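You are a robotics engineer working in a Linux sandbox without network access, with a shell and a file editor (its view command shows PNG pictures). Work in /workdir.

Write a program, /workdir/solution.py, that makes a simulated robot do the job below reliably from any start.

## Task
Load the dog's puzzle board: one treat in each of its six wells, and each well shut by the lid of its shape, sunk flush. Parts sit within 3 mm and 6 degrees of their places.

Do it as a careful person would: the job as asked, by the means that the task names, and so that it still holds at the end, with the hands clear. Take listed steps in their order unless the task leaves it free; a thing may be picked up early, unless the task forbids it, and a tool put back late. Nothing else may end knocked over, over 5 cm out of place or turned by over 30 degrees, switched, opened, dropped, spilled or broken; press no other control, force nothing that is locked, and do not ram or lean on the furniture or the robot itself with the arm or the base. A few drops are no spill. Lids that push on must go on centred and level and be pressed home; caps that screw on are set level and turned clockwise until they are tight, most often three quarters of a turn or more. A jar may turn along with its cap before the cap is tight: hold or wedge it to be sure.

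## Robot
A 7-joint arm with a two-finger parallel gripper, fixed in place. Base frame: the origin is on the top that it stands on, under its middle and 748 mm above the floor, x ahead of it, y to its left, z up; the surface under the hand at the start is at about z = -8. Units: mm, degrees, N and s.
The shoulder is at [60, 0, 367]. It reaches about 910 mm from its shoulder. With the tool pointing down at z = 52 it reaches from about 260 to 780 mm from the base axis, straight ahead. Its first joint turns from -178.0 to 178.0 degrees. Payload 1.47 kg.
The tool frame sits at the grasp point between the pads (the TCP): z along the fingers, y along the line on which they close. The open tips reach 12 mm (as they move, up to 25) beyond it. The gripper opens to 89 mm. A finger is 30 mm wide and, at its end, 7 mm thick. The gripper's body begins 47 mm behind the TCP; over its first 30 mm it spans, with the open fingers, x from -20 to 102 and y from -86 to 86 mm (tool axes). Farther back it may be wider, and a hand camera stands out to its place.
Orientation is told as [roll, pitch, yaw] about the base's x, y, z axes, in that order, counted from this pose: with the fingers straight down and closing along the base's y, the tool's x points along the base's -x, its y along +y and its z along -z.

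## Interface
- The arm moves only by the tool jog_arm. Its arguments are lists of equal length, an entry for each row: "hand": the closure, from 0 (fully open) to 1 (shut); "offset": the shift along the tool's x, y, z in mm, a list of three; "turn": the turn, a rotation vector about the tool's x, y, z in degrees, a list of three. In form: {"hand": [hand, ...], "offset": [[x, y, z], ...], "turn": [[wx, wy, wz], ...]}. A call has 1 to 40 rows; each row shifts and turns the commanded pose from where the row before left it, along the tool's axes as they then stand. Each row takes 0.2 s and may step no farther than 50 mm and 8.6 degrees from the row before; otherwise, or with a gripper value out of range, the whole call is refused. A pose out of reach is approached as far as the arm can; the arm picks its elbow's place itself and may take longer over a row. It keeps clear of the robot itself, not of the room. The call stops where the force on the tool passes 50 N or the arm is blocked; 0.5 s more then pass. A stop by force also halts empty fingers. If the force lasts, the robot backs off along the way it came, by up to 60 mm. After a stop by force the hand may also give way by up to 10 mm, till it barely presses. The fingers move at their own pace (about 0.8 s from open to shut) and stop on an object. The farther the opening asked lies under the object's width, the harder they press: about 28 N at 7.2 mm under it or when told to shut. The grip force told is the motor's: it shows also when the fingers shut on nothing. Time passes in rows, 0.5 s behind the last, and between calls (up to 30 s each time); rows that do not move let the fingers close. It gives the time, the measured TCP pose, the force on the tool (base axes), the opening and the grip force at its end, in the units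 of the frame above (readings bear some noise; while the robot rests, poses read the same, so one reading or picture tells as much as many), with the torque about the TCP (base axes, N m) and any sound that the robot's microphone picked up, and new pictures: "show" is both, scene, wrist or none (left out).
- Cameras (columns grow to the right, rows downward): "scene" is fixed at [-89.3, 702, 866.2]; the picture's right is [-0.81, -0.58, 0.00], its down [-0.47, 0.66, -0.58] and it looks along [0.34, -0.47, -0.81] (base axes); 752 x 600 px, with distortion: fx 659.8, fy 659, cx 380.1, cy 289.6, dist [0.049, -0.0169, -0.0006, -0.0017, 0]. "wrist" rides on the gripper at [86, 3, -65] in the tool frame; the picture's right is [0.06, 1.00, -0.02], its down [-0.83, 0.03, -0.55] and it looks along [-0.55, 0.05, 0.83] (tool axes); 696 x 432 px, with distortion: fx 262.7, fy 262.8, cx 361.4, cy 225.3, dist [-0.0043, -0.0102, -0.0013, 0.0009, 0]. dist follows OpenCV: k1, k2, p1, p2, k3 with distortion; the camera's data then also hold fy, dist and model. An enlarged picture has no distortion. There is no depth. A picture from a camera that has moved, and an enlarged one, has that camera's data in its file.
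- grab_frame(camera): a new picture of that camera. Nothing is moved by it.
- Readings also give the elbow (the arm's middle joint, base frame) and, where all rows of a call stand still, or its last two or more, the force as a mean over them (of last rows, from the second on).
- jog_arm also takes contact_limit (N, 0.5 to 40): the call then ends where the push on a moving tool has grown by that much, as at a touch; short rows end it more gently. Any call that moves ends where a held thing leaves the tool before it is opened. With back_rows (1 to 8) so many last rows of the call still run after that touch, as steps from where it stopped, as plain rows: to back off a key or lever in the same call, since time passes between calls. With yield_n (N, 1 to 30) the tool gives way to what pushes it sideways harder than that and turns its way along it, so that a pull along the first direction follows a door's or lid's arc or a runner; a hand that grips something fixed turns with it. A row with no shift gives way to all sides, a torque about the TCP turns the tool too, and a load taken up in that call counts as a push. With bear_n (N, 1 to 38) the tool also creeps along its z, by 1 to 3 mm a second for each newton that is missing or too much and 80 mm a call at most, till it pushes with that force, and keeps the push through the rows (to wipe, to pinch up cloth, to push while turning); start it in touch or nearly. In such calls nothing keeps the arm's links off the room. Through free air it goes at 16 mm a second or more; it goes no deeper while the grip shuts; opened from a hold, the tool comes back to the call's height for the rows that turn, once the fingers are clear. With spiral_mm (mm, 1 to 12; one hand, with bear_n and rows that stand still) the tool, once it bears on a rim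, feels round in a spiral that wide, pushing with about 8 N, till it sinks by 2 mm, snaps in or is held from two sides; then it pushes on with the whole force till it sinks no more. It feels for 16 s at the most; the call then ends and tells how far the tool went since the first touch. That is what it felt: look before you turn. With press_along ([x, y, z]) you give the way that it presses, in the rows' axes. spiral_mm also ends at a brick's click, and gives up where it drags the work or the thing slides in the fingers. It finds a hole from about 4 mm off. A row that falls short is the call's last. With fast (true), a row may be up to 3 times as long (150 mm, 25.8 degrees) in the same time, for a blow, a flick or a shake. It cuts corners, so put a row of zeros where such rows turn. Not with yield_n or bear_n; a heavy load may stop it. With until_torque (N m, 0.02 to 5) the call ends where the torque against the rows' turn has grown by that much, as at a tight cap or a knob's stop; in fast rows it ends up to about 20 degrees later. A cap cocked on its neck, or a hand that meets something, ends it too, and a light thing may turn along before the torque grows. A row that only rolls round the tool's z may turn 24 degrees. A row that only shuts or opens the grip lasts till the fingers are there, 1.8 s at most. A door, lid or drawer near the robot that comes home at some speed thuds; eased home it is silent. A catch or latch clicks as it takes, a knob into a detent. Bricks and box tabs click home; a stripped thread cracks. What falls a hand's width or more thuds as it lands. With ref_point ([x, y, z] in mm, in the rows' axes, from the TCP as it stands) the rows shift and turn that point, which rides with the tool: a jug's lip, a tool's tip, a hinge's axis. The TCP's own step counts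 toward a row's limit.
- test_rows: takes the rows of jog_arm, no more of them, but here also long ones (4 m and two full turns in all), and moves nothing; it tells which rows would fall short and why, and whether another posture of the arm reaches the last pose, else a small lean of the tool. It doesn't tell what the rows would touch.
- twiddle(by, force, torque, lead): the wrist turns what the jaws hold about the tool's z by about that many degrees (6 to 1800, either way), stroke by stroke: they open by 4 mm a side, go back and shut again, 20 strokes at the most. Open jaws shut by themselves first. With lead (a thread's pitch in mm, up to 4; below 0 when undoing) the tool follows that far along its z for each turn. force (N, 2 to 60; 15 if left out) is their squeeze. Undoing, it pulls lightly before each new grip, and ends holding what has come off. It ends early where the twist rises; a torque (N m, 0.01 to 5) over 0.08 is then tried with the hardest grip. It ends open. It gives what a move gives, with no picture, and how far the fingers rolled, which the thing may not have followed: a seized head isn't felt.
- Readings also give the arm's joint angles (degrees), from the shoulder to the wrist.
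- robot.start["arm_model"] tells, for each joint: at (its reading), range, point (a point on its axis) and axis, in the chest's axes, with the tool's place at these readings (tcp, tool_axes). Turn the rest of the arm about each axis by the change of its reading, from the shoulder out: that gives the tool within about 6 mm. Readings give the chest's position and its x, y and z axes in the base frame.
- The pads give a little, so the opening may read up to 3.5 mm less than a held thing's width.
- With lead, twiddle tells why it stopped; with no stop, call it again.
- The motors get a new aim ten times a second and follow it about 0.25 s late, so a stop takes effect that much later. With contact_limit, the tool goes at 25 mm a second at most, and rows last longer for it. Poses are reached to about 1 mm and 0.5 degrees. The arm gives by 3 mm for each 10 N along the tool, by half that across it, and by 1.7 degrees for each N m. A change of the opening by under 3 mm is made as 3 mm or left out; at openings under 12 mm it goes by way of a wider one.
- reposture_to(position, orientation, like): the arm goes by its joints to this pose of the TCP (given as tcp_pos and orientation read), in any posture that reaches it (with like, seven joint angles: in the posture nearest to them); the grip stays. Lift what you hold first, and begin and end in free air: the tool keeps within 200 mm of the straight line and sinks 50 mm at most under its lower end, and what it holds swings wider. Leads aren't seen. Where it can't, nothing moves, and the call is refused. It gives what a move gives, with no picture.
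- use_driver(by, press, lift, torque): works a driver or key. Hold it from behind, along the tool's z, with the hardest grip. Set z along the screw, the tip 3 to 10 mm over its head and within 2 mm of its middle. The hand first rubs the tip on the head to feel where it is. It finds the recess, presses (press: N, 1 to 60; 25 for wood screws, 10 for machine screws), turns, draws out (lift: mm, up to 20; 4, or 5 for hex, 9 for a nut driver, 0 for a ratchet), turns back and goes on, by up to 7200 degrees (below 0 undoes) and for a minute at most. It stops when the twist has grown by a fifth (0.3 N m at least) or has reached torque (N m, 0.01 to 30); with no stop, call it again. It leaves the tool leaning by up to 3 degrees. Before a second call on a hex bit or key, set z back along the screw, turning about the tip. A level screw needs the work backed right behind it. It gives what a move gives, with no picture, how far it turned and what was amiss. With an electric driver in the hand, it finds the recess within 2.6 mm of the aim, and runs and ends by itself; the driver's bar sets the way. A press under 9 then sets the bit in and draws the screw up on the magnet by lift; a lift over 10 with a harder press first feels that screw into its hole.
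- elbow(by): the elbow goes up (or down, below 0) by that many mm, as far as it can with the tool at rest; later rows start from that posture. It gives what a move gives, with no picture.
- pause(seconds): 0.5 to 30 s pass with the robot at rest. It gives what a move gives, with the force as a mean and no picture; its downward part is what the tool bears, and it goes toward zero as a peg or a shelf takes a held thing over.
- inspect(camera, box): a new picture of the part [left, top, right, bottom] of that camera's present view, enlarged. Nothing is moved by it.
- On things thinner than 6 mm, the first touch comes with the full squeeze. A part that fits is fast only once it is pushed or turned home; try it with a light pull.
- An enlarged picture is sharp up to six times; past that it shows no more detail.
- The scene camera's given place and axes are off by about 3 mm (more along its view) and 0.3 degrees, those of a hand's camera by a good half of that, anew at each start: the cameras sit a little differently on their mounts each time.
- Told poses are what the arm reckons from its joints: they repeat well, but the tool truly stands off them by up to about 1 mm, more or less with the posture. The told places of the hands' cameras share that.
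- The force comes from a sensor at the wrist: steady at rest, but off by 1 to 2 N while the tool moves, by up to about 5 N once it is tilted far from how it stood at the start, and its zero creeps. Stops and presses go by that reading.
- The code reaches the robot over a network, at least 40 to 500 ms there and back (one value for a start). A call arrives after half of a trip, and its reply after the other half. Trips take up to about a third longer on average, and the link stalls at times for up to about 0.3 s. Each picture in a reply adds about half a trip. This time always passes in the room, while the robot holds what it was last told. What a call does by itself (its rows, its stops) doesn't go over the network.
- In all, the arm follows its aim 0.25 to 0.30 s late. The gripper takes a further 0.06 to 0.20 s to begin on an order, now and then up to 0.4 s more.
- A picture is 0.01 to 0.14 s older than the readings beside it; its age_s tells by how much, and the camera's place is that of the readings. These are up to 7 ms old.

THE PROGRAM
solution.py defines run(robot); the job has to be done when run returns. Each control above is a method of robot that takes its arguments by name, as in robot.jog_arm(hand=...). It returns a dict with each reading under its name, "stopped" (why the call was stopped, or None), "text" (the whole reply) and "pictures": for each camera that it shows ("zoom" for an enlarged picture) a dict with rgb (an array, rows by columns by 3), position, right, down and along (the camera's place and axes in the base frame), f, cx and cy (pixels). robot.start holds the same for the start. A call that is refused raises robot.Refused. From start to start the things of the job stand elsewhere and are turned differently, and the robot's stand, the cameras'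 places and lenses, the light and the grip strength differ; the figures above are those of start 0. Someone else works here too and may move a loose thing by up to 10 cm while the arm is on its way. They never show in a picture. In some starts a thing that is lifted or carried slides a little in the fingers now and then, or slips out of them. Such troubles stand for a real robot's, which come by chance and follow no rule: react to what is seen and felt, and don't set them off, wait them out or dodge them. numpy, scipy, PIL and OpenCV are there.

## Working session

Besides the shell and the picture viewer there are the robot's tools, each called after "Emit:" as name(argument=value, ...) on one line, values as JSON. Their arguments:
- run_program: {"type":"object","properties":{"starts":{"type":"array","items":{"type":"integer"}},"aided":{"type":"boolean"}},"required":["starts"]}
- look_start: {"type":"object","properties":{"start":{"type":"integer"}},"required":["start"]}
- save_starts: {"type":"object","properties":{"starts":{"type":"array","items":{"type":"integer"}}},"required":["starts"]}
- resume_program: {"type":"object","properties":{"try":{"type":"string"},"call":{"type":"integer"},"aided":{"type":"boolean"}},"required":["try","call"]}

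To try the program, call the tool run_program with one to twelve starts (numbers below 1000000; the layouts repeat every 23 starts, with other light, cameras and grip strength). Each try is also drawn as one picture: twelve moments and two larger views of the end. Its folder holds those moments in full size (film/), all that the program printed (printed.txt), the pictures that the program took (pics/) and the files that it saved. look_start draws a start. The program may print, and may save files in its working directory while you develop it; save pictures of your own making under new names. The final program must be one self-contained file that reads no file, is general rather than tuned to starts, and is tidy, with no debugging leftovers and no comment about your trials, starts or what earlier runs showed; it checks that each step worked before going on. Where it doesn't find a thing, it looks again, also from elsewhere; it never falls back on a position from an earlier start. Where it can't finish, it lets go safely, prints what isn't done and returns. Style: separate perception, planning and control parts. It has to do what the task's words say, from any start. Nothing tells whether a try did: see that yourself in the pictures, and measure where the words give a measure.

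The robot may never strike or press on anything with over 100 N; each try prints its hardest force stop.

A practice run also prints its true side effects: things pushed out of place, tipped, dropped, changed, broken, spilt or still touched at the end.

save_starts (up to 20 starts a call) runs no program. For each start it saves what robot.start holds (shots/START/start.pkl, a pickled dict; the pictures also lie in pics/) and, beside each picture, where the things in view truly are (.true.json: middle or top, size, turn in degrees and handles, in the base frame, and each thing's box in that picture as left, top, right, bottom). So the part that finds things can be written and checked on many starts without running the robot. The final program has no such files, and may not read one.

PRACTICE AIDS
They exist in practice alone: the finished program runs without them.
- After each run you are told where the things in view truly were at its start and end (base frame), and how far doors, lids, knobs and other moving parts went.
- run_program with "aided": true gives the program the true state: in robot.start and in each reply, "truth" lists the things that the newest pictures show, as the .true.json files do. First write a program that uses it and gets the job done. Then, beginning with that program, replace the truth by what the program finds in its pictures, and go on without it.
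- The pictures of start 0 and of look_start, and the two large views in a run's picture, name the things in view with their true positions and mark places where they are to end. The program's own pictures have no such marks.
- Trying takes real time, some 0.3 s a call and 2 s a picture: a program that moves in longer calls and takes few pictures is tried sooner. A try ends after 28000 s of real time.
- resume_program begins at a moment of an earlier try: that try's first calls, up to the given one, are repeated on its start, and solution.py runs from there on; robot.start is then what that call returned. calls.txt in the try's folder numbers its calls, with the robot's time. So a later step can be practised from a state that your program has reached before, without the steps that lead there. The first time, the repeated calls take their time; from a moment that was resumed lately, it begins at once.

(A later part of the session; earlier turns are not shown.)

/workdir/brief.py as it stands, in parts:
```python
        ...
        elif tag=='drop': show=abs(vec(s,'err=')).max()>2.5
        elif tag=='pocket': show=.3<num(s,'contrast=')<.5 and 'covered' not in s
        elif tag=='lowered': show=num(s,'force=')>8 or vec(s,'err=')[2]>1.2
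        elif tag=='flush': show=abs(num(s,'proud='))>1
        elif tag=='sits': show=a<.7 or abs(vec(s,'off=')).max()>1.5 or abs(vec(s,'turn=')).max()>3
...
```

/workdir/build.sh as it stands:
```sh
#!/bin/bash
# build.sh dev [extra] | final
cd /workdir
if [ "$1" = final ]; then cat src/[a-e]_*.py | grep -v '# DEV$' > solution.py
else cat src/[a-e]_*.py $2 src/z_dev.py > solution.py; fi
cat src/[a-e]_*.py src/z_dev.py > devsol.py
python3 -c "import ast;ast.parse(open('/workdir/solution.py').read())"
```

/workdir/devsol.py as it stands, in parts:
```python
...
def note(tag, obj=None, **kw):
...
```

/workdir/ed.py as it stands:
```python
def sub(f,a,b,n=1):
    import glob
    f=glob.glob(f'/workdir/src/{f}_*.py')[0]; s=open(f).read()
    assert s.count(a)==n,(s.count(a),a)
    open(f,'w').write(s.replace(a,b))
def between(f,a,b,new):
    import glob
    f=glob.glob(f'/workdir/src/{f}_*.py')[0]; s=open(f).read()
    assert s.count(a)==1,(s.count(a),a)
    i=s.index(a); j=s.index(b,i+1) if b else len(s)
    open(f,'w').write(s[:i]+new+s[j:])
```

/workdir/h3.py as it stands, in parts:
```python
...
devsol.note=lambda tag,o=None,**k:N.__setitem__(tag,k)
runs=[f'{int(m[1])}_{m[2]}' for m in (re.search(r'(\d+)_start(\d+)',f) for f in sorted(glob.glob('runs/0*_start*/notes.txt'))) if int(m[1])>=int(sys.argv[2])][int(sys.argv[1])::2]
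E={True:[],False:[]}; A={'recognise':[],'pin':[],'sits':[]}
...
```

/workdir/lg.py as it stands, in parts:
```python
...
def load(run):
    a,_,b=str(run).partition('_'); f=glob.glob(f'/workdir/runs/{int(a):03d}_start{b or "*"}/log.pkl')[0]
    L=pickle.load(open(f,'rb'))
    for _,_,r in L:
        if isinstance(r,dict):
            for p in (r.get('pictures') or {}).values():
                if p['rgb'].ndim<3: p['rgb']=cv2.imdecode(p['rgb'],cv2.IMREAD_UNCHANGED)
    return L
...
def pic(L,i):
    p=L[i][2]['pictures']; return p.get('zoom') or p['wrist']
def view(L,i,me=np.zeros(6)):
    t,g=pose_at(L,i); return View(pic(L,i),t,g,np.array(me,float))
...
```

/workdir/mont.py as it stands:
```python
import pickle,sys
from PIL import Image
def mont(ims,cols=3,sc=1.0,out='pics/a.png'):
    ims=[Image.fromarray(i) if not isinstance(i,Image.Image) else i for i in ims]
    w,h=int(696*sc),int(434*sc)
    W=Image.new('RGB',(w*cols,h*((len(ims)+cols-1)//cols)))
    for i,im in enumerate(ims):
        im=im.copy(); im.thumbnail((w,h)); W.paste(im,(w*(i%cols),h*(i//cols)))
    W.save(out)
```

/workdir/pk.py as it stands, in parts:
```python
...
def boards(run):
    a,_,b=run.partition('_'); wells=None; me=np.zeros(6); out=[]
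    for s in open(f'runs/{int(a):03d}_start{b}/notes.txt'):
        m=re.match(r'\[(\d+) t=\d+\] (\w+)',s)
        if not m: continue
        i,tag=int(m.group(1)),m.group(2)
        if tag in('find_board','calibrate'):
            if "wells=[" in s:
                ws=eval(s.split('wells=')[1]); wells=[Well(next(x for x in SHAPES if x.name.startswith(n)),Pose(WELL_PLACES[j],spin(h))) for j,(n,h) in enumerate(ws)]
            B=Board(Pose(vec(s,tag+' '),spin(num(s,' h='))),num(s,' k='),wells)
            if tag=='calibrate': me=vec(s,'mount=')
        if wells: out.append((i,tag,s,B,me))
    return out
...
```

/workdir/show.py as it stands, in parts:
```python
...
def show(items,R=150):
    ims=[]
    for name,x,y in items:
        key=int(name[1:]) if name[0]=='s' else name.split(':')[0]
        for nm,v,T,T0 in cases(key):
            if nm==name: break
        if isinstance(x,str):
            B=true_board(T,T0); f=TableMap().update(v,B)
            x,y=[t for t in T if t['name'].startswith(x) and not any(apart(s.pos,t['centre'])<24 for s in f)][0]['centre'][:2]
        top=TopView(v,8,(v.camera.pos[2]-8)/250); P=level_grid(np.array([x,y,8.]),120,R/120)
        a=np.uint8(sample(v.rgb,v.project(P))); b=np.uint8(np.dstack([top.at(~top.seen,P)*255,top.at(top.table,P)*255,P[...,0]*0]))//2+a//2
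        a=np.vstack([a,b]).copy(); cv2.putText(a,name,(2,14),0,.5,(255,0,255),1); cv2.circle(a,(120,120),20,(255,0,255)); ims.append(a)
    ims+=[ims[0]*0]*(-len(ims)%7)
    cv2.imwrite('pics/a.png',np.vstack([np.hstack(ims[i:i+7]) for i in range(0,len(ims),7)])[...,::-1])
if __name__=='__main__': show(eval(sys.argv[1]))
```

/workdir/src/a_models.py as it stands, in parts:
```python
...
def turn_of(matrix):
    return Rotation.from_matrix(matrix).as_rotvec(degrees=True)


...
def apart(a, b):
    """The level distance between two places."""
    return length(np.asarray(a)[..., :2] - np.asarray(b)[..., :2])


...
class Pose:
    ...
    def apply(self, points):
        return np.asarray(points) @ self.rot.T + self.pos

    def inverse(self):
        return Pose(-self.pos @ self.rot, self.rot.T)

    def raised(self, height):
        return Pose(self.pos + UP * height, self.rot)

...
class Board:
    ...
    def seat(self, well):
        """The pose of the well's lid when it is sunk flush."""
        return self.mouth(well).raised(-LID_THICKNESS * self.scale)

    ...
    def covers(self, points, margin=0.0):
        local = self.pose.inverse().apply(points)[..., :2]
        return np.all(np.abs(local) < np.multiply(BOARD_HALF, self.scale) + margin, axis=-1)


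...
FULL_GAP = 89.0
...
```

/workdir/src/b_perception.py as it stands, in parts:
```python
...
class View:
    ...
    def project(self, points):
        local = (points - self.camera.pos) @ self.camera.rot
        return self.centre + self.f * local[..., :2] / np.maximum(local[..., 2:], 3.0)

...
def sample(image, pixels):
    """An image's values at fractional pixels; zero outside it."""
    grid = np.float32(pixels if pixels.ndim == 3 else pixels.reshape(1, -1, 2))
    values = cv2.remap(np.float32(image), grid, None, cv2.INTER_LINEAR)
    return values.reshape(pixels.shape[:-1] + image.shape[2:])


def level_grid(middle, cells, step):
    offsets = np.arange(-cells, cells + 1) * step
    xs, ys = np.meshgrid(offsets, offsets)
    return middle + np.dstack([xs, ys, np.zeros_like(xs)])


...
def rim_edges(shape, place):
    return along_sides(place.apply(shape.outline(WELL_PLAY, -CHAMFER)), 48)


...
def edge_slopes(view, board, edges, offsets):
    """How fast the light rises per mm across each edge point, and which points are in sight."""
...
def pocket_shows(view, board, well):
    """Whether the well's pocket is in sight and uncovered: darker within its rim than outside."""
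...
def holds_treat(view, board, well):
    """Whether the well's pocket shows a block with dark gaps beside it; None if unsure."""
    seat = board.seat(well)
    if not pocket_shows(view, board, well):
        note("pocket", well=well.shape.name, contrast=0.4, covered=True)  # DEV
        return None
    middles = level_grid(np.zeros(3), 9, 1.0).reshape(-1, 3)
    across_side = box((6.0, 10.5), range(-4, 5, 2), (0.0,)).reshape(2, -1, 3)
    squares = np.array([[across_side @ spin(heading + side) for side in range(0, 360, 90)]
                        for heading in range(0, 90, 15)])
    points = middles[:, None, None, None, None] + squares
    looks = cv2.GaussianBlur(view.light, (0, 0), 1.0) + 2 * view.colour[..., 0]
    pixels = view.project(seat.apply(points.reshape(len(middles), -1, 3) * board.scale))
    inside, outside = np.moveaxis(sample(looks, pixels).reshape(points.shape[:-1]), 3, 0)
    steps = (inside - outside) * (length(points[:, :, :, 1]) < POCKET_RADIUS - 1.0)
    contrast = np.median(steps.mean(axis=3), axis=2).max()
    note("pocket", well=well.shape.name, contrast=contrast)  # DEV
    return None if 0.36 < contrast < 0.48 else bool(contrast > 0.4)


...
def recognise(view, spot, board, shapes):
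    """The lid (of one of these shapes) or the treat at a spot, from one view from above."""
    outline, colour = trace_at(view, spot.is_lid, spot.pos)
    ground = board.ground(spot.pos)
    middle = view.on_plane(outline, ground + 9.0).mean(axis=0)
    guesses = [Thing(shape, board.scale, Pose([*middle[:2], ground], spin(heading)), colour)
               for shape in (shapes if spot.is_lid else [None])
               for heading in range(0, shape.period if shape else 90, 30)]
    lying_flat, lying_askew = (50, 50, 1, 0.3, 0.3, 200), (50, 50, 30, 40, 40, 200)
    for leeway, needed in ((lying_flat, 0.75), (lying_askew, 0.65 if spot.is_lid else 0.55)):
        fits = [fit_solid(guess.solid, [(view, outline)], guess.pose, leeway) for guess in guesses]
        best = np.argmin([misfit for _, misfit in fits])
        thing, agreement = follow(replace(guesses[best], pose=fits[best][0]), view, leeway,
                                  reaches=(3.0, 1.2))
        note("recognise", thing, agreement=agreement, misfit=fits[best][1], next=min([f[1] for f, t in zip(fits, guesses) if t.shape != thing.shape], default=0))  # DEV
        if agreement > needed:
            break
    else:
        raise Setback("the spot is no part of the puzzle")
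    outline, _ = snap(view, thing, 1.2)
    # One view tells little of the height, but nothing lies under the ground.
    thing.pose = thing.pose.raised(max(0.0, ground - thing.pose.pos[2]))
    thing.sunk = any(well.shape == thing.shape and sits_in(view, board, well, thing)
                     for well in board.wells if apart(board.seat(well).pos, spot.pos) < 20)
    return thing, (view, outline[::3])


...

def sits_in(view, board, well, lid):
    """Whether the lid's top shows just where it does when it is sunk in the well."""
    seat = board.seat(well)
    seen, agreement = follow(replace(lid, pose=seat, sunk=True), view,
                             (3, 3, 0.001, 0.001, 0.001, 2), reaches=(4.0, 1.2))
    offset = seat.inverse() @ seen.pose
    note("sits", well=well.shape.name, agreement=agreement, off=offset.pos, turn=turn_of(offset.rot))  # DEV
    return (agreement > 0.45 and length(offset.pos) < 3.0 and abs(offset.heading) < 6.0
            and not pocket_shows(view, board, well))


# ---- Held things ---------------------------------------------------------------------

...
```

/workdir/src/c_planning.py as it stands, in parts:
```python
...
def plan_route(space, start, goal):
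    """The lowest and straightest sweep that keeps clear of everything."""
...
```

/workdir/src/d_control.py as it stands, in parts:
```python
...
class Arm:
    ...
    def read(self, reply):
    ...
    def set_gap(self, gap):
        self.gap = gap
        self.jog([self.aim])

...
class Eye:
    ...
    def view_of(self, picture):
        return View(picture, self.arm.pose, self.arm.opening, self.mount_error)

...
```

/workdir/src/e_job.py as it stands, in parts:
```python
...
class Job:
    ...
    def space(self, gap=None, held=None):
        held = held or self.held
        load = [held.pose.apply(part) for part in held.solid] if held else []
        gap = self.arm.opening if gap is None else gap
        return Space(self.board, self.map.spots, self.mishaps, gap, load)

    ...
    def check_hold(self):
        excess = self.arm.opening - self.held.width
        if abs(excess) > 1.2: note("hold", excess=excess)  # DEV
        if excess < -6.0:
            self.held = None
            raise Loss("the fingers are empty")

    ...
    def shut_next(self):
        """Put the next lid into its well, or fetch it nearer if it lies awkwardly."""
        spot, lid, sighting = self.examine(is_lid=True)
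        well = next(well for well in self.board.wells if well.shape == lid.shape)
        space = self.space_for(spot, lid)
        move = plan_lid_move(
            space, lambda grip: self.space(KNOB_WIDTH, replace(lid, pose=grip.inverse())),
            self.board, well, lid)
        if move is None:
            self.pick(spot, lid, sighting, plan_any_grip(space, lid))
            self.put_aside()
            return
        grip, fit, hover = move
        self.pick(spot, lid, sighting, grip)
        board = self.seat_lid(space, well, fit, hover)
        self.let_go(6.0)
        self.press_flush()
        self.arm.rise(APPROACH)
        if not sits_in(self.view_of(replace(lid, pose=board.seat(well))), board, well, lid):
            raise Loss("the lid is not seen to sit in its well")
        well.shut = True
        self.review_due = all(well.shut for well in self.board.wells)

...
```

View /workdir/runs/015_start30/film.png

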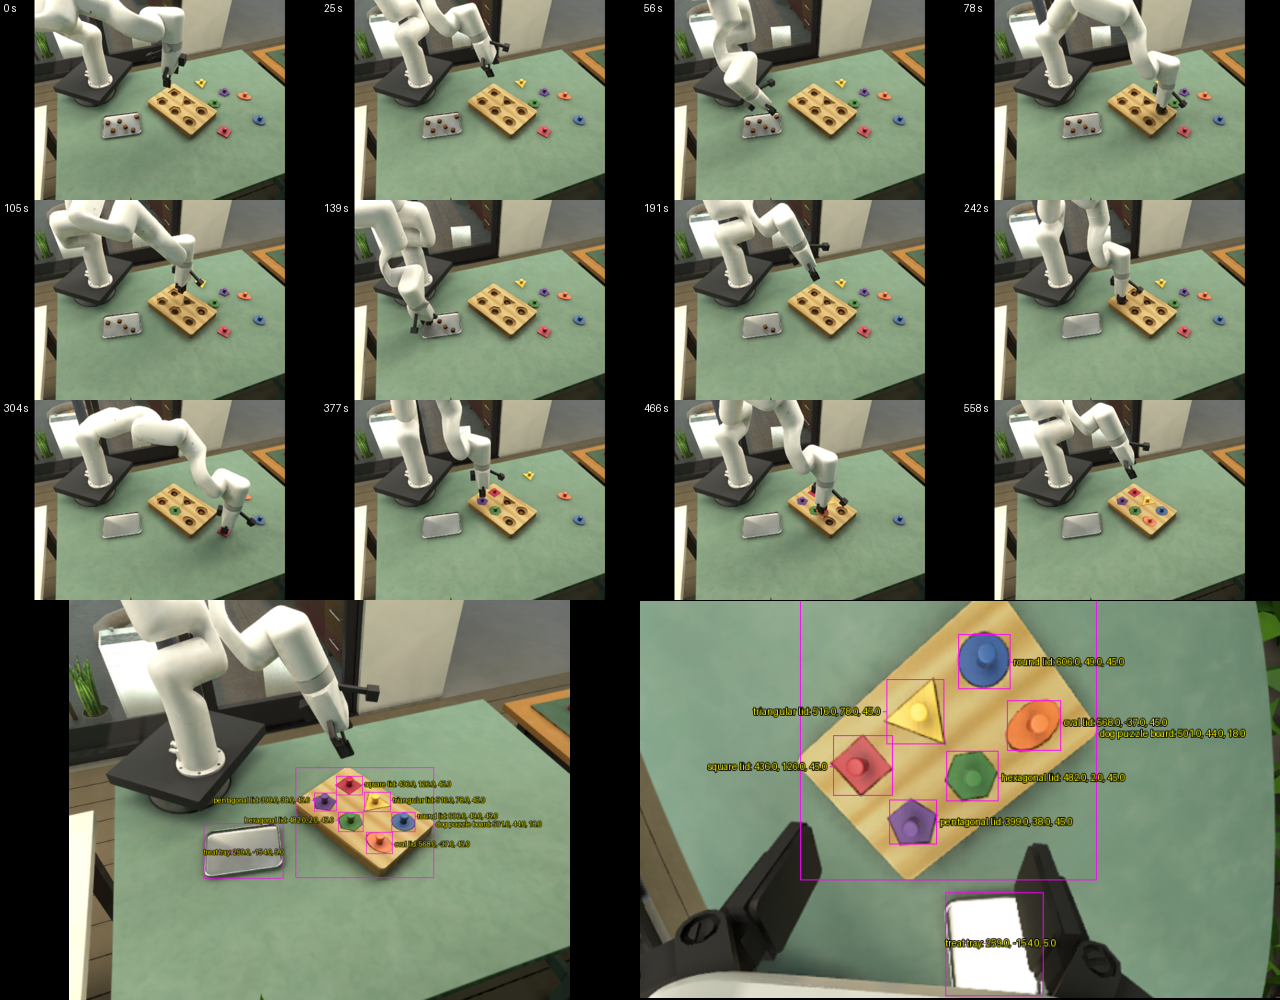

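```bash
cd /workdir && cat > h4.py <<'E'
"""Pocket and rim cues on logged views."""
from lg import *
from pk import boards
import re
N={}
devsol.note=lambda tag,o=None,**k:N.__setitem__(tag,k)
runs=[f'{int(m[1])}_{m[2]}' for m in (re.search(r'(\d+)_start(\d+)',f) for f in sorted(glob.glob('runs/0*_start*/notes.txt'))) if int(m[1])>=14]
R={}
def rimshare(v,B,w,lift=0):
    _,sl,ins=edge_slopes(v,replace(B,pose=B.pose.raised(lift)),rim_edges(w.shape,w.place),np.arange(-2.5,2.5,0.1))
    return (np.abs(sl).max(axis=1)>0.08).sum()/max(1,ins.sum())
def patch(v,B,w): return np.uint8(sample(v.rgb,v.project(B.seat(w).apply(level_grid(np.zeros(3),100,.25)*B.scale))))
for run in runs:
    L=load(run); first=None; seen=set(); cache={}; filled=set(); prev=None
    for i,tag,s,B,me in boards(run):
        if tag=='drop': prev='drop'
        if tag not in('find_board','pocket','sits'): continue
        if i not in cache: cache={i:view(L,i,me)}
        v=cache[i]; top='top' if v.camera.pos[2]>280 else 'near'
        if tag=='find_board' and first is None:
            first=i
            for w in B.wells: holds_treat(v,B,w); R.setdefault(('top','empty'),[]).append((N['pocket']['contrast'],run,i,patch(v,B,w)))
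        if tag in('pocket','sits'):
            w=next(w for w in B.wells if w.shape.name in s)
            if prev=='drop': filled.add(w); prev=None
            if tag=='sits': R.setdefault((top,'rim'),[]).append((rimshare(v,B,w),run,i,0)); R.setdefault((top,'rim off 8'),[]).append((rimshare(v,B,w,-8),run,i,0)); continue
            holds_treat(v,B,w)
            if 'covered' in N['pocket']: continue
            R.setdefault((top,'treat' if w in filled else 'empty'),[]).append((N['pocket']['contrast'],run,i,patch(v,B,w)))
for k in sorted(R): R[k].sort(key=lambda x:x[0]); r=R[k]; print(k,len(r),np.percentile([x[0] for x in r],[0,2,50,98,100]),r[0][1:3],r[-1][1:3])
rows=[np.hstack([x[3] for x in R[(t,'treat')][:5]+R[(t,'empty')][-3:]]) for t in('near','top')]
cv2.imwrite('pics/a.png',np.vstack(rows)[...,::-1])
E
python3 h4.py
```

```text
('near', 'empty') 96 [0.11 0.11 0.16 0.22 0.24] ('15_49', 52) ('14_120', 66)
('near', 'rim') 77 [0.85 0.87 1.   1.   1.  ] ('14_534', 151) ('15_55', 247)
('near', 'rim off 8') 77 [0.3  0.33 0.57 0.96 0.96] ('14_26', 303) ('15_258', 197)
('near', 'treat') 195 [0.4  0.66 1.18 1.6  1.72] ('15_30', 97) ('14_26', 93)
('top', 'empty') 98 [0.1  0.1  0.14 0.21 0.22] ('15_49', 11) ('15_23', 12)
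('top', 'rim') 112 [1. 1. 1. 1. 1.] ('14_120', 263) ('14_534', 213)
('top', 'rim off 8') 112 [0.75 0.84 1.   1.   1.  ] ('14_120', 263) ('14_534', 213)
('top', 'treat') 273 [0.48 0.56 0.79 1.07 1.29] ('14_30', 258) ('14_26', 131)
```

View /workdir/pics/a.png

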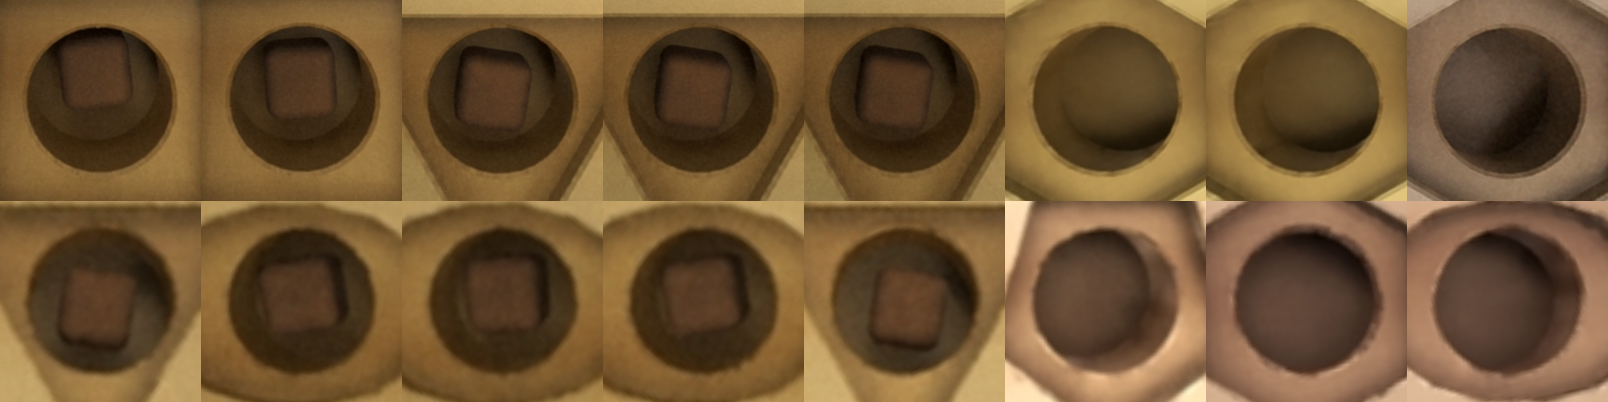

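```bash
cd /workdir && python3 - <<'E'
from ed import *
sub('b','''    return None if 0.36 < contrast < 0.48 else bool(contrast > 0.4)
''','''    return None if 0.29 < contrast < 0.37 else bool(contrast > 0.33)


def is_closed(view, board, well):
    """Whether the well's pocket is covered by something that lies within the well's rim."""
    _, slopes, in_sight = edge_slopes(view, board, rim_edges(well.shape, well.place),
                                      np.arange(-2.5, 2.5, 0.1))
    rim_shown = np.sum(np.abs(slopes).max(axis=1) > 0.08) / max(20, in_sight.sum())
    note("closed", well=well.shape.name, agreement=rim_shown)  # DEV
    return rim_shown > 0.75 and not pocket_shows(view, board, well)
''')
sub('b','contrast=0.4, covered','contrast=0.33, covered')
between('b','def sits_in','# ---- Held things','')
sub('b','sits_in(view, board, well, thing)','is_closed(view, board, well)')
sub('e','''        if not sits_in(self.view_of(replace(lid, pose=board.seat(well))), board, well, lid):''','''        if not is_closed(self.view_of(replace(lid, pose=board.seat(well))), board, well):''')
E
sed -i "s/        elif tag=='flush'/        elif tag=='closed': show=a<.83\n        elif tag=='flush'/; s/show=.3<num(s,'contrast=')<.5/show=.25<num(s,'contrast=')<.45/" brief.py
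cat > drop_extra.py <<'E'


_rng = np.random.default_rng(5)
_travel = Job.travel
_dropped = {"last": None, "n": 0}
P_LID, P_TREAT, MOST = 0.6, 0.5, 7
def _drop_travel(self, goal, gap=None):
    global _rng
    if _dropped["last"] is None:
        _rng = np.random.default_rng(int(self.robot.start["pictures"]["wrist"]["rgb"].sum()))
        _dropped["last"] = 0
    if self.held is not None and self.board.covers(goal.pos, 60) and apart(goal.pos, self.arm.pose.pos) > 100:
        lid = self.held.shape is not None
        if _rng.random() < (P_LID if lid else P_TREAT) and _dropped["n"] < (MOST if lid else 3):
            route = plan_route(self.space(), self.arm.aim, goal)
            near = [i for i, p in enumerate(route) if self.board.covers(p.pos, 40)] or [len(route) - 1]
            cut = max(1, int(_rng.choice(near)) - 1)
            steps = [a.inverse() @ b for a, b in itertools.pairwise([self.arm.aim] + route[:cut + 3])][:40]
            hand = [1 - (self.arm.gap if i < cut else self.held.width + 8) / FULL_GAP for i in range(len(steps))]
            r = self.robot.jog_arm(hand=[float(h) for h in hand], offset=[s.pos.tolist() for s in steps], turn=[turn_of(s.rot).tolist() for s in steps], show="both")
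            self.arm.aim = None; self.arm.read(r); _dropped["n"] += 1
            nm = self.held.shape.name if lid else "dog treat"
            c = [t for t in r["truth"] if t["name"].startswith(nm)]
            t = min(c, key=lambda t: apart(t["centre"], route[cut].pos), default=None)
            note("DROPPED " + nm, local=None if t is None else self.board.pose.inverse().apply(t["centre"]).round(), tilt=t and t["tilt"])
            self.arm.set_gap(self.arm.gap)
            self.check_hold()
    _travel(self, goal, gap)
Job.travel = _drop_travel
E
./build.sh dev drop_extra.py
```

```text
(no output)
```

Emit:
run_program(starts=[24,25,27,31,33,52], aided=true)

```text
start 24: the program ran to its end; ended at 1277 s after 666 calls; force stops 0; side effects: none; picture: runs/016_start24/film.png
truly, at the start (base frame, mm): dog puzzle board middle [371.0, -93.0, 15.0], turned 135.0 degrees; dog treat middle [147.0, -305.0, 7.0], turned -134.0 degrees; round lid middle [633.0, -90.0, 13.0], turned -63.0 degrees; dog treat middle [156.0, -345.0, 7.0], turned 73.0 degrees; triangular lid middle [536.0, 170.0, 13.0], turned -35.0 degrees; dog treat middle [94.0, -408.0, 7.0], turned -162.0 degrees; square lid middle [539.0, 13.0, 13.0], turned 48.0 degrees; dog treat middle [220.0, -354.0, 7.0], turned -145.0 degrees; oval lid middle [611.0, 58.0, 13.0], turned 63.0 degrees; dog treat middle [188.0, -368.0, 7.0], turned 135.0 degrees; hexagonal lid middle [848.0, 37.0, 13.0], turned -78.0 degrees; dog treat middle [141.0, -400.0, 7.0], turned 138.0 degrees; pentagonal lid middle [717.0, -223.0, 13.0], turned 135.0 degrees
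truly, at the end (base frame, mm): dog puzzle board middle [371.0, -93.0, 15.0], turned 135.0 degrees; round lid middle [480.0, -131.0, 45.0], turned -62.0 degrees; triangular lid middle [419.0, -60.0, 45.0], turned -105.0 degrees; square lid middle [336.0, 15.0, 45.0], turned 45.0 degrees; oval lid middle [407.0, -203.0, 45.0], turned -45.0 degrees; hexagonal lid middle [336.0, -129.0, 45.0], turned -105.0 degrees; pentagonal lid middle [261.0, -59.0, 45.0], turned 134.0 degrees
Setback: the fingers are empty.
Setback: the fingers are empty.
Setback: the fingers are empty.
Setback: the held thing is hard to make out.
Setback: the thing no longer lies as it was seen.
Setback: the fingers are empty.
Setback: the fingers are empty.
Setback: row 2 steps farther than a row can; nothing moved.
Setback: no lid is to be seen.
Setback: no lid is to be seen.
Setback: no lid is to be seen.
Setback: no lid is to be seen.
Setback: no lid is to be seen.
Setback: no lid is to be seen.
Setback: no lid is to be seen.
Setback: no lid is to be seen.
Setback: no lid is to be seen.
Setback: no lid is to be seen.
Setback: no lid is to be seen.
Setback: no lid is to be seen.
Setback: no lid is to be seen.
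Setback: the fingers are empty.
Setback: the fingers are empty.
Done: each of the six wells holds a treat and is shut by its lid.
cpu 84s

start 25: the program ran to its end; ended at 926 s after 490 calls; force stops 0; side effects: none; picture: runs/016_start25/film.png
truly, at the start (base frame, mm): dog puzzle board middle [409.0, 26.0, 14.0], turned 47.0 degrees; dog treat middle [317.0, 358.0, 8.0], turned 163.0 degrees; round lid middle [801.0, -199.0, 12.0], turned 157.0 degrees; dog treat middle [227.0, 344.0, 8.0], turned 154.0 degrees; triangular lid middle [737.0, 195.0, 12.0], turned -169.0 degrees; dog treat middle [182.0, 314.0, 8.0], turned -108.0 degrees; square lid middle [703.0, -33.0, 12.0], turned -129.0 degrees; dog treat middle [337.0, 300.0, 8.0], turned 134.0 degrees; oval lid middle [514.0, -173.0, 12.0], turned 143.0 degrees; dog treat middle [235.0, 289.0, 8.0], turned -121.0 degrees; hexagonal lid middle [582.0, -123.0, 12.0], turned -155.0 degrees; dog treat middle [198.0, 274.0, 8.0], turned 96.0 degrees; pentagonal lid middle [692.0, -147.0, 12.0], turned 125.0 degrees; treat tray middle [252.0, 309.0, 1.0], turned -170.0 degrees
truly, at the end (base frame, mm): dog puzzle board middle [485.0, 67.0, 14.0], turned 44.0 degrees; dog treat middle [588.0, 100.0, 11.0], turned 88.0 degrees; round lid middle [801.0, -199.0, 12.0], turned 157.0 degrees; dog treat middle [449.0, -34.0, 11.0], turned 61.0 degrees; triangular lid middle [737.0, 195.0, 12.0], turned -169.0 degrees; dog treat middle [517.0, 32.0, 11.0], turned -180.0 degrees; square lid middle [703.0, -33.0, 12.0], turned -129.0 degrees; dog treat middle [412.0, 158.0, 4.0], turned 133.0 degrees; oval lid middle [514.0, -173.0, 12.0], turned 143.0 degrees; dog treat middle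 [381.0, 33.0, 11.0], turned -180.0 degrees; hexagonal lid middle [582.0, -123.0, 12.0], turned -155.0 degrees; dog treat middle [521.0, 170.0, 11.0], turned 60.0 degrees; pentagonal lid middle [692.0, -147.0, 12.0], turned 125.0 degrees
Setback: the views of the board disagree.
Setback: the fingers are empty.
Setback: the fingers are empty.
Setback: the hand finds no way to take the treat.
Setback: no treat is to be seen.
Setback: no treat is to be seen.
Setback: no treat is to be seen.
Setback: no treat is to be seen.
Setback: no treat is to be seen.
Setback: the hand finds no way to take the treat.
Setback: no treat is to be seen.
Setback: no treat is to be seen.
Setback: the hand finds no way to take the treat.
Setback: the hand finds no way to take the treat.
Setback: the hand finds no way to take the treat.
Setback: the hand finds no way to take the treat.
Setback: the hand finds no way to take the treat.
Setback: the hand finds no way to take the treat.
Setback: no treat is to be seen.
Setback: the hand finds no way to take the treat.
Setback: no treat is to be seen.
Setback: no treat is to be seen.
Setback: the hand finds no way to take the treat.
Setback: no treat is to be seen.
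Setback: no treat is to be seen.
Not done: the round well lacks its lid.
Not done: the oval well lacks its lid.
Not done: the triangular well lacks its lid.
Not done: the hexagonal well lacks its treat and its lid.
Not done: the square well lacks its lid.
Not done: the pentagonal well lacks its lid.
Not done: the last look over the board.
cpu 66s

start 27: the program ran to its end; ended at 1282 s after 627 calls; force stops 0; side effects: none; picture: runs/016_start27/film.png
truly, at the start (base frame, mm): dog puzzle board middle [476.0, -3.0, 10.0], turned 101.0 degrees; dog treat middle [266.0, -148.0, 4.0], turned 172.0 degrees; round lid middle [735.0, 179.0, 8.0], turned -96.0 degrees; dog treat middle [233.0, -166.0, 4.0], turned -63.0 degrees; triangular lid middle [395.0, 343.0, 8.0], turned 59.0 degrees; dog treat middle [199.0, -220.0, 4.0], turned 68.0 degrees; square lid middle [565.0, 252.0, 8.0], turned 23.0 degrees; dog treat middle [294.0, -212.0, 4.0], turned -114.0 degrees; oval lid middle [771.0, 318.0, 8.0], turned -117.0 degrees; dog treat middle [273.0, -249.0, 4.0], turned 39.0 degrees; hexagonal lid middle [606.0, 338.0, 8.0], turned 142.0 degrees; dog treat middle [225.0, -246.0, 4.0], turned 127.0 degrees; pentagonal lid middle [659.0, 211.0, 8.0], turned -158.0 degrees; treat tray middle [258.0, -205.0, -2.0], turned -150.0 degrees
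truly, at the end (base frame, mm): dog puzzle board middle [476.0, -3.0, 10.0], turned 101.0 degrees; round lid middle [538.0, -82.0, 36.0], turned -114.0 degrees; triangular lid middle [524.0, 15.0, 36.0], turned -19.0 degrees; dog treat middle [450.0, -99.0, 7.0], turned 105.0 degrees; square lid middle [503.0, 92.0, 36.0], turned -79.0 degrees; oval lid middle [534.0, 67.0, 43.0], turned -87.0 degrees; hexagonal lid middle [433.0, -12.0, 36.0], turned 101.0 degrees; pentagonal lid middle [416.0, 73.0, 36.0], turned 173.0 degrees
Setback: the fingers are empty.
Setback: the fingers are empty.
Setback: the fingers are empty.
Setback: the fingers are empty.
Setback: no lid is to be seen.
Setback: no lid is to be seen.
Setback: no lid is to be seen.
Setback: no lid is to be seen.
Setback: no lid is to be seen.
Setback: no lid is to be seen.
Setback: no lid is to be seen.
Setback: no lid is to be seen.
Setback: no lid is to be seen.
Setback: no lid is to be seen.
Setback: no lid is to be seen.
Setback: no lid is to be seen.
Setback: no lid is to be seen.
Setback: no lid is to be seen.
Setback: no lid is to be seen.
Setback: no lid is to be seen.
Setback: no lid is to be seen.
Setback: no lid is to be seen.
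Setback: no lid is to be seen.
Setback: no lid is to be seen.
Setback: no lid is to be seen.
Not done: the oval well lacks its lid.
Not done: the last look over the board.
cpu 74s

start 31: the program ran to its end; ended at 1052 s after 524 calls; force stops 0; side effects: none; picture: runs/016_start31/film.png
truly, at the start (base frame, mm): dog puzzle board middle [155.0, 348.0, 18.0], turned -54.0 degrees; dog treat middle [318.0, 170.0, 11.0], turned 101.0 degrees; round lid middle [-118.0, 581.0, 16.0], turned 106.0 degrees; dog treat middle [357.0, 96.0, 11.0], turned 119.0 degrees; triangular lid middle [279.0, 731.0, 16.0], turned -17.0 degrees; dog treat middle [395.0, 60.0, 11.0], turned -4.0 degrees; square lid middle [43.0, 546.0, 16.0], turned 3.0 degrees; dog treat middle [385.0, 164.0, 11.0], turned 133.0 degrees; oval lid middle [-110.0, 464.0, 16.0], turned 66.0 degrees; dog treat middle [425.0, 116.0, 11.0], turned 81.0 degrees; hexagonal lid middle [-140.0, 284.0, 16.0], turned 64.0 degrees; dog treat middle [430.0, 71.0, 11.0], turned 78.0 degrees; pentagonal lid middle [107.0, 648.0, 16.0], turned -119.0 degrees
truly, at the end (base frame, mm): dog puzzle board middle [155.0, 348.0, 18.0], turned -54.0 degrees; dog treat middle [55.0, 400.0, 14.0], turned 165.0 degrees; round lid middle [-118.0, 581.0, 16.0], turned 106.0 degrees; dog treat middle [134.0, 459.0, 14.0], turned 135.0 degrees; triangular lid middle [279.0, 731.0, 16.0], turned -17.0 degrees; dog treat middle [257.0, 190.0, 8.0], turned 174.0 degrees; square lid middle [43.0, 546.0, 16.0], turned 3.0 degrees; dog treat middle [193.0, 382.0, 15.0], turned -165.0 degrees; oval lid middle [-110.0, 464.0, 16.0], turned 66.0 degrees; dog treat middle [114.0, 317.0, 14.0], turned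 121.0 degrees; hexagonal lid middle [-140.0, 284.0, 16.0], turned 64.0 degrees; dog treat middle [171.0, 237.0, 14.0], turned 103.0 degrees; pentagonal lid middle [107.0, 648.0, 16.0], turned -119.0 degrees; treat tray middle [387.0, 121.0, 4.0], turned -70.0 degrees
Setback: the fingers are empty.
Setback: the fingers are empty.
Setback: the fingers are empty.
Setback: the hand finds no way to take the treat.
Setback: the hand finds no way to take the treat.
Setback: the hand finds no way to take the treat.
Setback: the hand finds no way to take the treat.
Setback: the hand finds no way to take the treat.
Setback: the hand finds no way to take the treat.
Setback: the hand finds no way to take the treat.
Setback: the hand finds no way to take the treat.
Setback: the hand finds no way to take the treat.
Setback: the hand finds no way to take the treat.
Setback: the hand finds no way to take the treat.
Setback: the hand finds no way to take the treat.
Setback: the hand finds no way to take the treat.
Setback: the hand finds no way to take the treat.
Setback: the hand finds no way to take the treat.
Setback: the hand finds no way to take the treat.
Setback: the hand finds no way to take the treat.
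Setback: the hand finds no way to take the treat.
Setback: the hand finds no way to take the treat.
Setback: the hand finds no way to take the treat.
Setback: the hand finds no way to take the treat.
Setback: the hand finds no way to take the treat.
Not done: the pentagonal well lacks its treat and its lid.
Not done: the square well lacks its lid.
Not done: the hexagonal well lacks its lid.
Not done: the triangular well lacks its lid.
Not done: the oval well lacks its lid.
Not done: the round well lacks its lid.
Not done: the last look over the board.
cpu 72s

start 33: the program ran to its end; ended at 880 s after 389 calls; force stops 0; side effects: none; picture: runs/016_start33/film.png
truly, at the start (base frame, mm): dog puzzle board middle [305.0, -216.0, 18.0], turned -157.0 degrees; dog treat middle [381.0, 68.0, 11.0], turned 141.0 degrees; round lid middle [562.0, -297.0, 16.0], turned 30.0 degrees; dog treat middle [356.0, 137.0, 11.0], turned 58.0 degrees; triangular lid middle [359.0, -661.0, 16.0], turned -161.0 degrees; dog treat middle [353.0, 191.0, 11.0], turned 61.0 degrees; square lid middle [417.0, -467.0, 16.0], turned -112.0 degrees; dog treat middle [291.0, 73.0, 11.0], turned -70.0 degrees; oval lid middle [224.0, -461.0, 16.0], turned 52.0 degrees; dog treat middle [308.0, 121.0, 11.0], turned -11.0 degrees; hexagonal lid middle [638.0, -527.0, 16.0], turned 151.0 degrees; dog treat middle [294.0, 184.0, 11.0], turned 100.0 degrees; pentagonal lid middle [261.0, -561.0, 16.0], turned -157.0 degrees; treat tray middle [336.0, 122.0, 4.0], turned 93.0 degrees
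truly, at the end (base frame, mm): dog puzzle board middle [305.0, -216.0, 18.0], turned -157.0 degrees; round lid middle [380.0, -131.0, 48.0], turned 37.0 degrees; triangular lid middle [290.0, -180.0, 48.0], turned -158.0 degrees; square lid middle [193.0, -208.0, 48.0], turned -158.0 degrees; oval lid middle [418.0, -224.0, 48.0], turned 23.0 degrees; hexagonal lid middle [325.0, -262.0, 48.0], turned 83.0 degrees; pentagonal lid middle [233.0, -304.0, 48.0], turned -158.0 degrees
Setback: the fingers are empty.
Setback: the fingers are empty.
Setback: the fingers are empty.
Setback: the fingers are empty.
Setback: the fingers are empty.
Setback: the thing no longer lies as it was seen.
Setback: the fingers are empty.
Done: each of the six wells holds a treat and is shut by its lid.
cpu 52s

start 52: the program ran to its end; ended at 1157 s after 655 calls; force stops 0; side effects: none; picture: runs/016_start52/film.png
truly, at the start (base frame, mm): dog puzzle board middle [433.0, -85.0, 19.0], turned 116.0 degrees; dog treat middle [366.0, 196.0, 11.0], turned 17.0 degrees; round lid middle [344.0, -376.0, 16.0], turned 27.0 degrees; dog treat middle [325.0, 220.0, 11.0], turned -77.0 degrees; triangular lid middle [617.0, -382.0, 16.0], turned 72.0 degrees; dog treat middle [273.0, 244.0, 11.0], turned 132.0 degrees; square lid middle [672.0, -58.0, 16.0], turned -14.0 degrees; dog treat middle [334.0, 162.0, 11.0], turned -77.0 degrees; oval lid middle [481.0, -495.0, 16.0], turned 10.0 degrees; dog treat middle [293.0, 154.0, 11.0], turned 90.0 degrees; hexagonal lid middle [490.0, -326.0, 16.0], turned 145.0 degrees; dog treat middle [242.0, 167.0, 11.0], turned -115.0 degrees; pentagonal lid middle [775.0, -329.0, 16.0], turned -122.0 degrees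; treat tray middle [309.0, 187.0, 4.0], turned 161.0 degrees
truly, at the end (base frame, mm): dog puzzle board middle [433.0, -85.0, 19.0], turned 116.0 degrees; dog treat middle [479.0, -62.0, 15.0], turned -15.0 degrees; round lid middle [344.0, -376.0, 16.0], turned 27.0 degrees; dog treat middle [343.0, -16.0, 15.0], turned -122.0 degrees; dog treat middle [522.0, -153.0, 15.0], turned 60.0 degrees; square lid middle [672.0, -58.0, 16.0], turned -14.0 degrees; dog treat middle [359.0, 74.0, 8.0], turned -58.0 degrees; oval lid middle [481.0, -495.0, 16.0], turned 10.0 degrees; dog treat middle [388.0, -107.0, 15.0], turned 30.0 degrees; hexagonal lid middle [490.0, -326.0, 16.0], turned 145.0 degrees; dog treat middle [437.0, -198.0, 15.0], turned 161.0 degrees; pentagonal lid middle [775.0, -329.0, 16.0], turned -122.0 degrees
Setback: the arm did not get where it was sent.
Setback: the fingers are empty.
Setback: the fingers are empty.
Setback: the hand finds no way to take the treat.
Setback: the hand finds no way to take the treat.
Setback: the hand finds no way to take the treat.
Setback: the hand finds no way to take the treat.
Setback: the hand finds no way to take the treat.
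Setback: the hand finds no way to take the treat.
Setback: the hand finds no way to take the treat.
Setback: the hand finds no way to take the treat.
Setback: the hand finds no way to take the treat.
Setback: the hand finds no way to take the treat.
Setback: no treat is to be seen.
Setback: the hand finds no way to take the treat.
Setback: the hand finds no way to take the treat.
Setback: the hand finds no way to take the treat.
Setback: no treat is to be seen.
Setback: no treat is to be seen.
Setback: no treat is to be seen.
Setback: no treat is to be seen.
Setback: no treat is to be seen.
Setback: no treat is to be seen.
Setback: no treat is to be seen.
Setback: no treat is to be seen.
Not done: the round well lacks its lid.
Not done: the oval well lacks its lid.
Not done: the triangular well lacks its lid.
Not done: the hexagonal well lacks its lid.
Not done: the square well lacks its treat and its lid.
Not done: the pentagonal well lacks its lid.
Not done: the last look over the board.
cpu 87s
```

```bash
cd /workdir && for s in 24 25 27 31 33 52; do echo "== $s"; grep "DROPPED" runs/016_start$s/notes.txt | sed 's/  */ /g; s/DROPPED//; s/t=[0-9]*\]//' | tr '\n' ';'; echo; done; python3 brief.py 16 25 | head -5; python3 brief.py 16 52 | head -4; python3 brief.py 16 24 | grep -B2 "hard to\|no longer" | cut -c1-200; python3 brief.py 16 33 | grep -B2 "hard to\|no longer" | cut -c1-200
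cat > t8.py <<'E'
from lg import *
from pk import boards
ims=[]
for run,key in (('16_25','no way'),('16_31','no way'),('16_52','no way'),('16_27','no lid'),('16_24','no lid')):
    L=load(run); hit=False
    for s in open('runs/0%s_start%s/notes.txt'%tuple(run.split('_'))):
        if key in s: hit=True
        if hit and 'find_board' in s: i=int(s[1:].split()[0]); ims.append(pic(L,i)['rgb']); print(run,i); break
mont(ims,3,0.8)
E
python3 t8.py
```

```text
== 24
[47   dog treat local=[ 81. -12. 8.] tilt=0;[63   dog treat local=[ 75. -12. 8.] tilt=0;[78   dog treat local=[48. -9. 8.] tilt=0;[243   triangular local=[ 20. -66. 17.] tilt=0;[316   pentagonal local=[-108. -89. 17.] tilt=0;[592   pentagonal local=[124. 72. 17.] tilt=0;[621   pentagonal local=[104. 55. 9.] tilt=0;
== 25
[49   dog treat local=[-77. 2. 8.] tilt=0;[82   dog treat local=[ 11. 116. -30.] tilt=0;
== 27
[148   square local=[184. -77. -20.] tilt=0;[190   pentagonal local=[233. -56. -19.] tilt=0;[250   triangular local=[ 88. -136. -19.] tilt=0;[320   oval local=[ 59. -69. 16.] tilt=0;
== 31
[50   dog treat local=[-67. -89. 8.] tilt=0;[65   dog treat local=[ 5. -51. -24.] tilt=90;[116   dog treat local=[-188. 10. -31.] tilt=90;
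== 33
[82   dog treat local=[100. -1. 8.] tilt=0;[98   dog treat local=[ -5. 53. -22.] tilt=90;[151   oval local=[ 38. -87. 18.] tilt=0;[222   oval local=[204. -63. -22.] tilt=0;[238   oval local=[124. -61. 18.] tilt=0;[321   hexagonal local=[ 26. -156. -22.] tilt=0;
== 52
[77   dog treat local=[66. 33. 8.] tilt=0;[109   dog treat local=[175. -2. -31.] tilt=0;
== runs/016_start25/notes.txt
Setback: the views of the board disagree.
[49 t=111] DROPPED dog treat local=[-77. 2. 8.] tilt=0
[50 t=113] hold excess=-9.70
Setback: the fingers are empty.
== runs/016_start52/notes.txt
[8 t=18] spot_board [431.5 -86. 33. ] h=116.00 k=1.1000 score=1.05
[31 t=66] held dog treat [ 486.65 -132.25 76.26] h=-29.6 tilt=0.2 ERR [-0.37 -0.28 -0.1 ] 0.4 truetilt 0 agreement=1.00 change=[-0.81 -0.01 3.23 -0.02 0.21 0.21]
[60 t=114] STOPPED why=stopped in row 8: the arm was blocked (arm near the robot's body); the commanded pose is now the measured one
[94 t=166] held dog treat [ 387.52 -166.34 74.17] h=30.3 tilt=0.4 ERR [-0.52 -0.3 0.01] 0.3 truetilt 0 agreement=1.00 change=[ 0.12 0.04 3.75 -0.07 0.08 -0.19]
[191 t=338] held square [297.47 1.94 74.38] h=45.6 tilt=1.0 ERR [-0.38 -0.78 -0.63] 0.6 truetilt 1 agreement=0.78 change=[-0.24 0.36 0.5 -0.73 -0.19 -0.21]
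Setback: the held thing is hard to make out.
[206 t=373] pin round [633.13 -90.08 -5.1 ] h=-1.2 tilt=0.0 ERR [-60.87 25.92 -0.11] 0.8 truetilt 0 agreement=0.00
Setback: the thing no longer lies as it was seen.
Setback: the fingers are empty.
[270 t=607] pin triangular [ 355.32 -650.6 -1.71] h=79.2 tilt=0.0 ERR [-53.95 -57.34 0.07] 1.2 truetilt 0 agreement=0.00
Setback: the thing no longer lies as it was seen.
16_25 168
16_31 146
16_52 140
16_27 340
16_24 413
```

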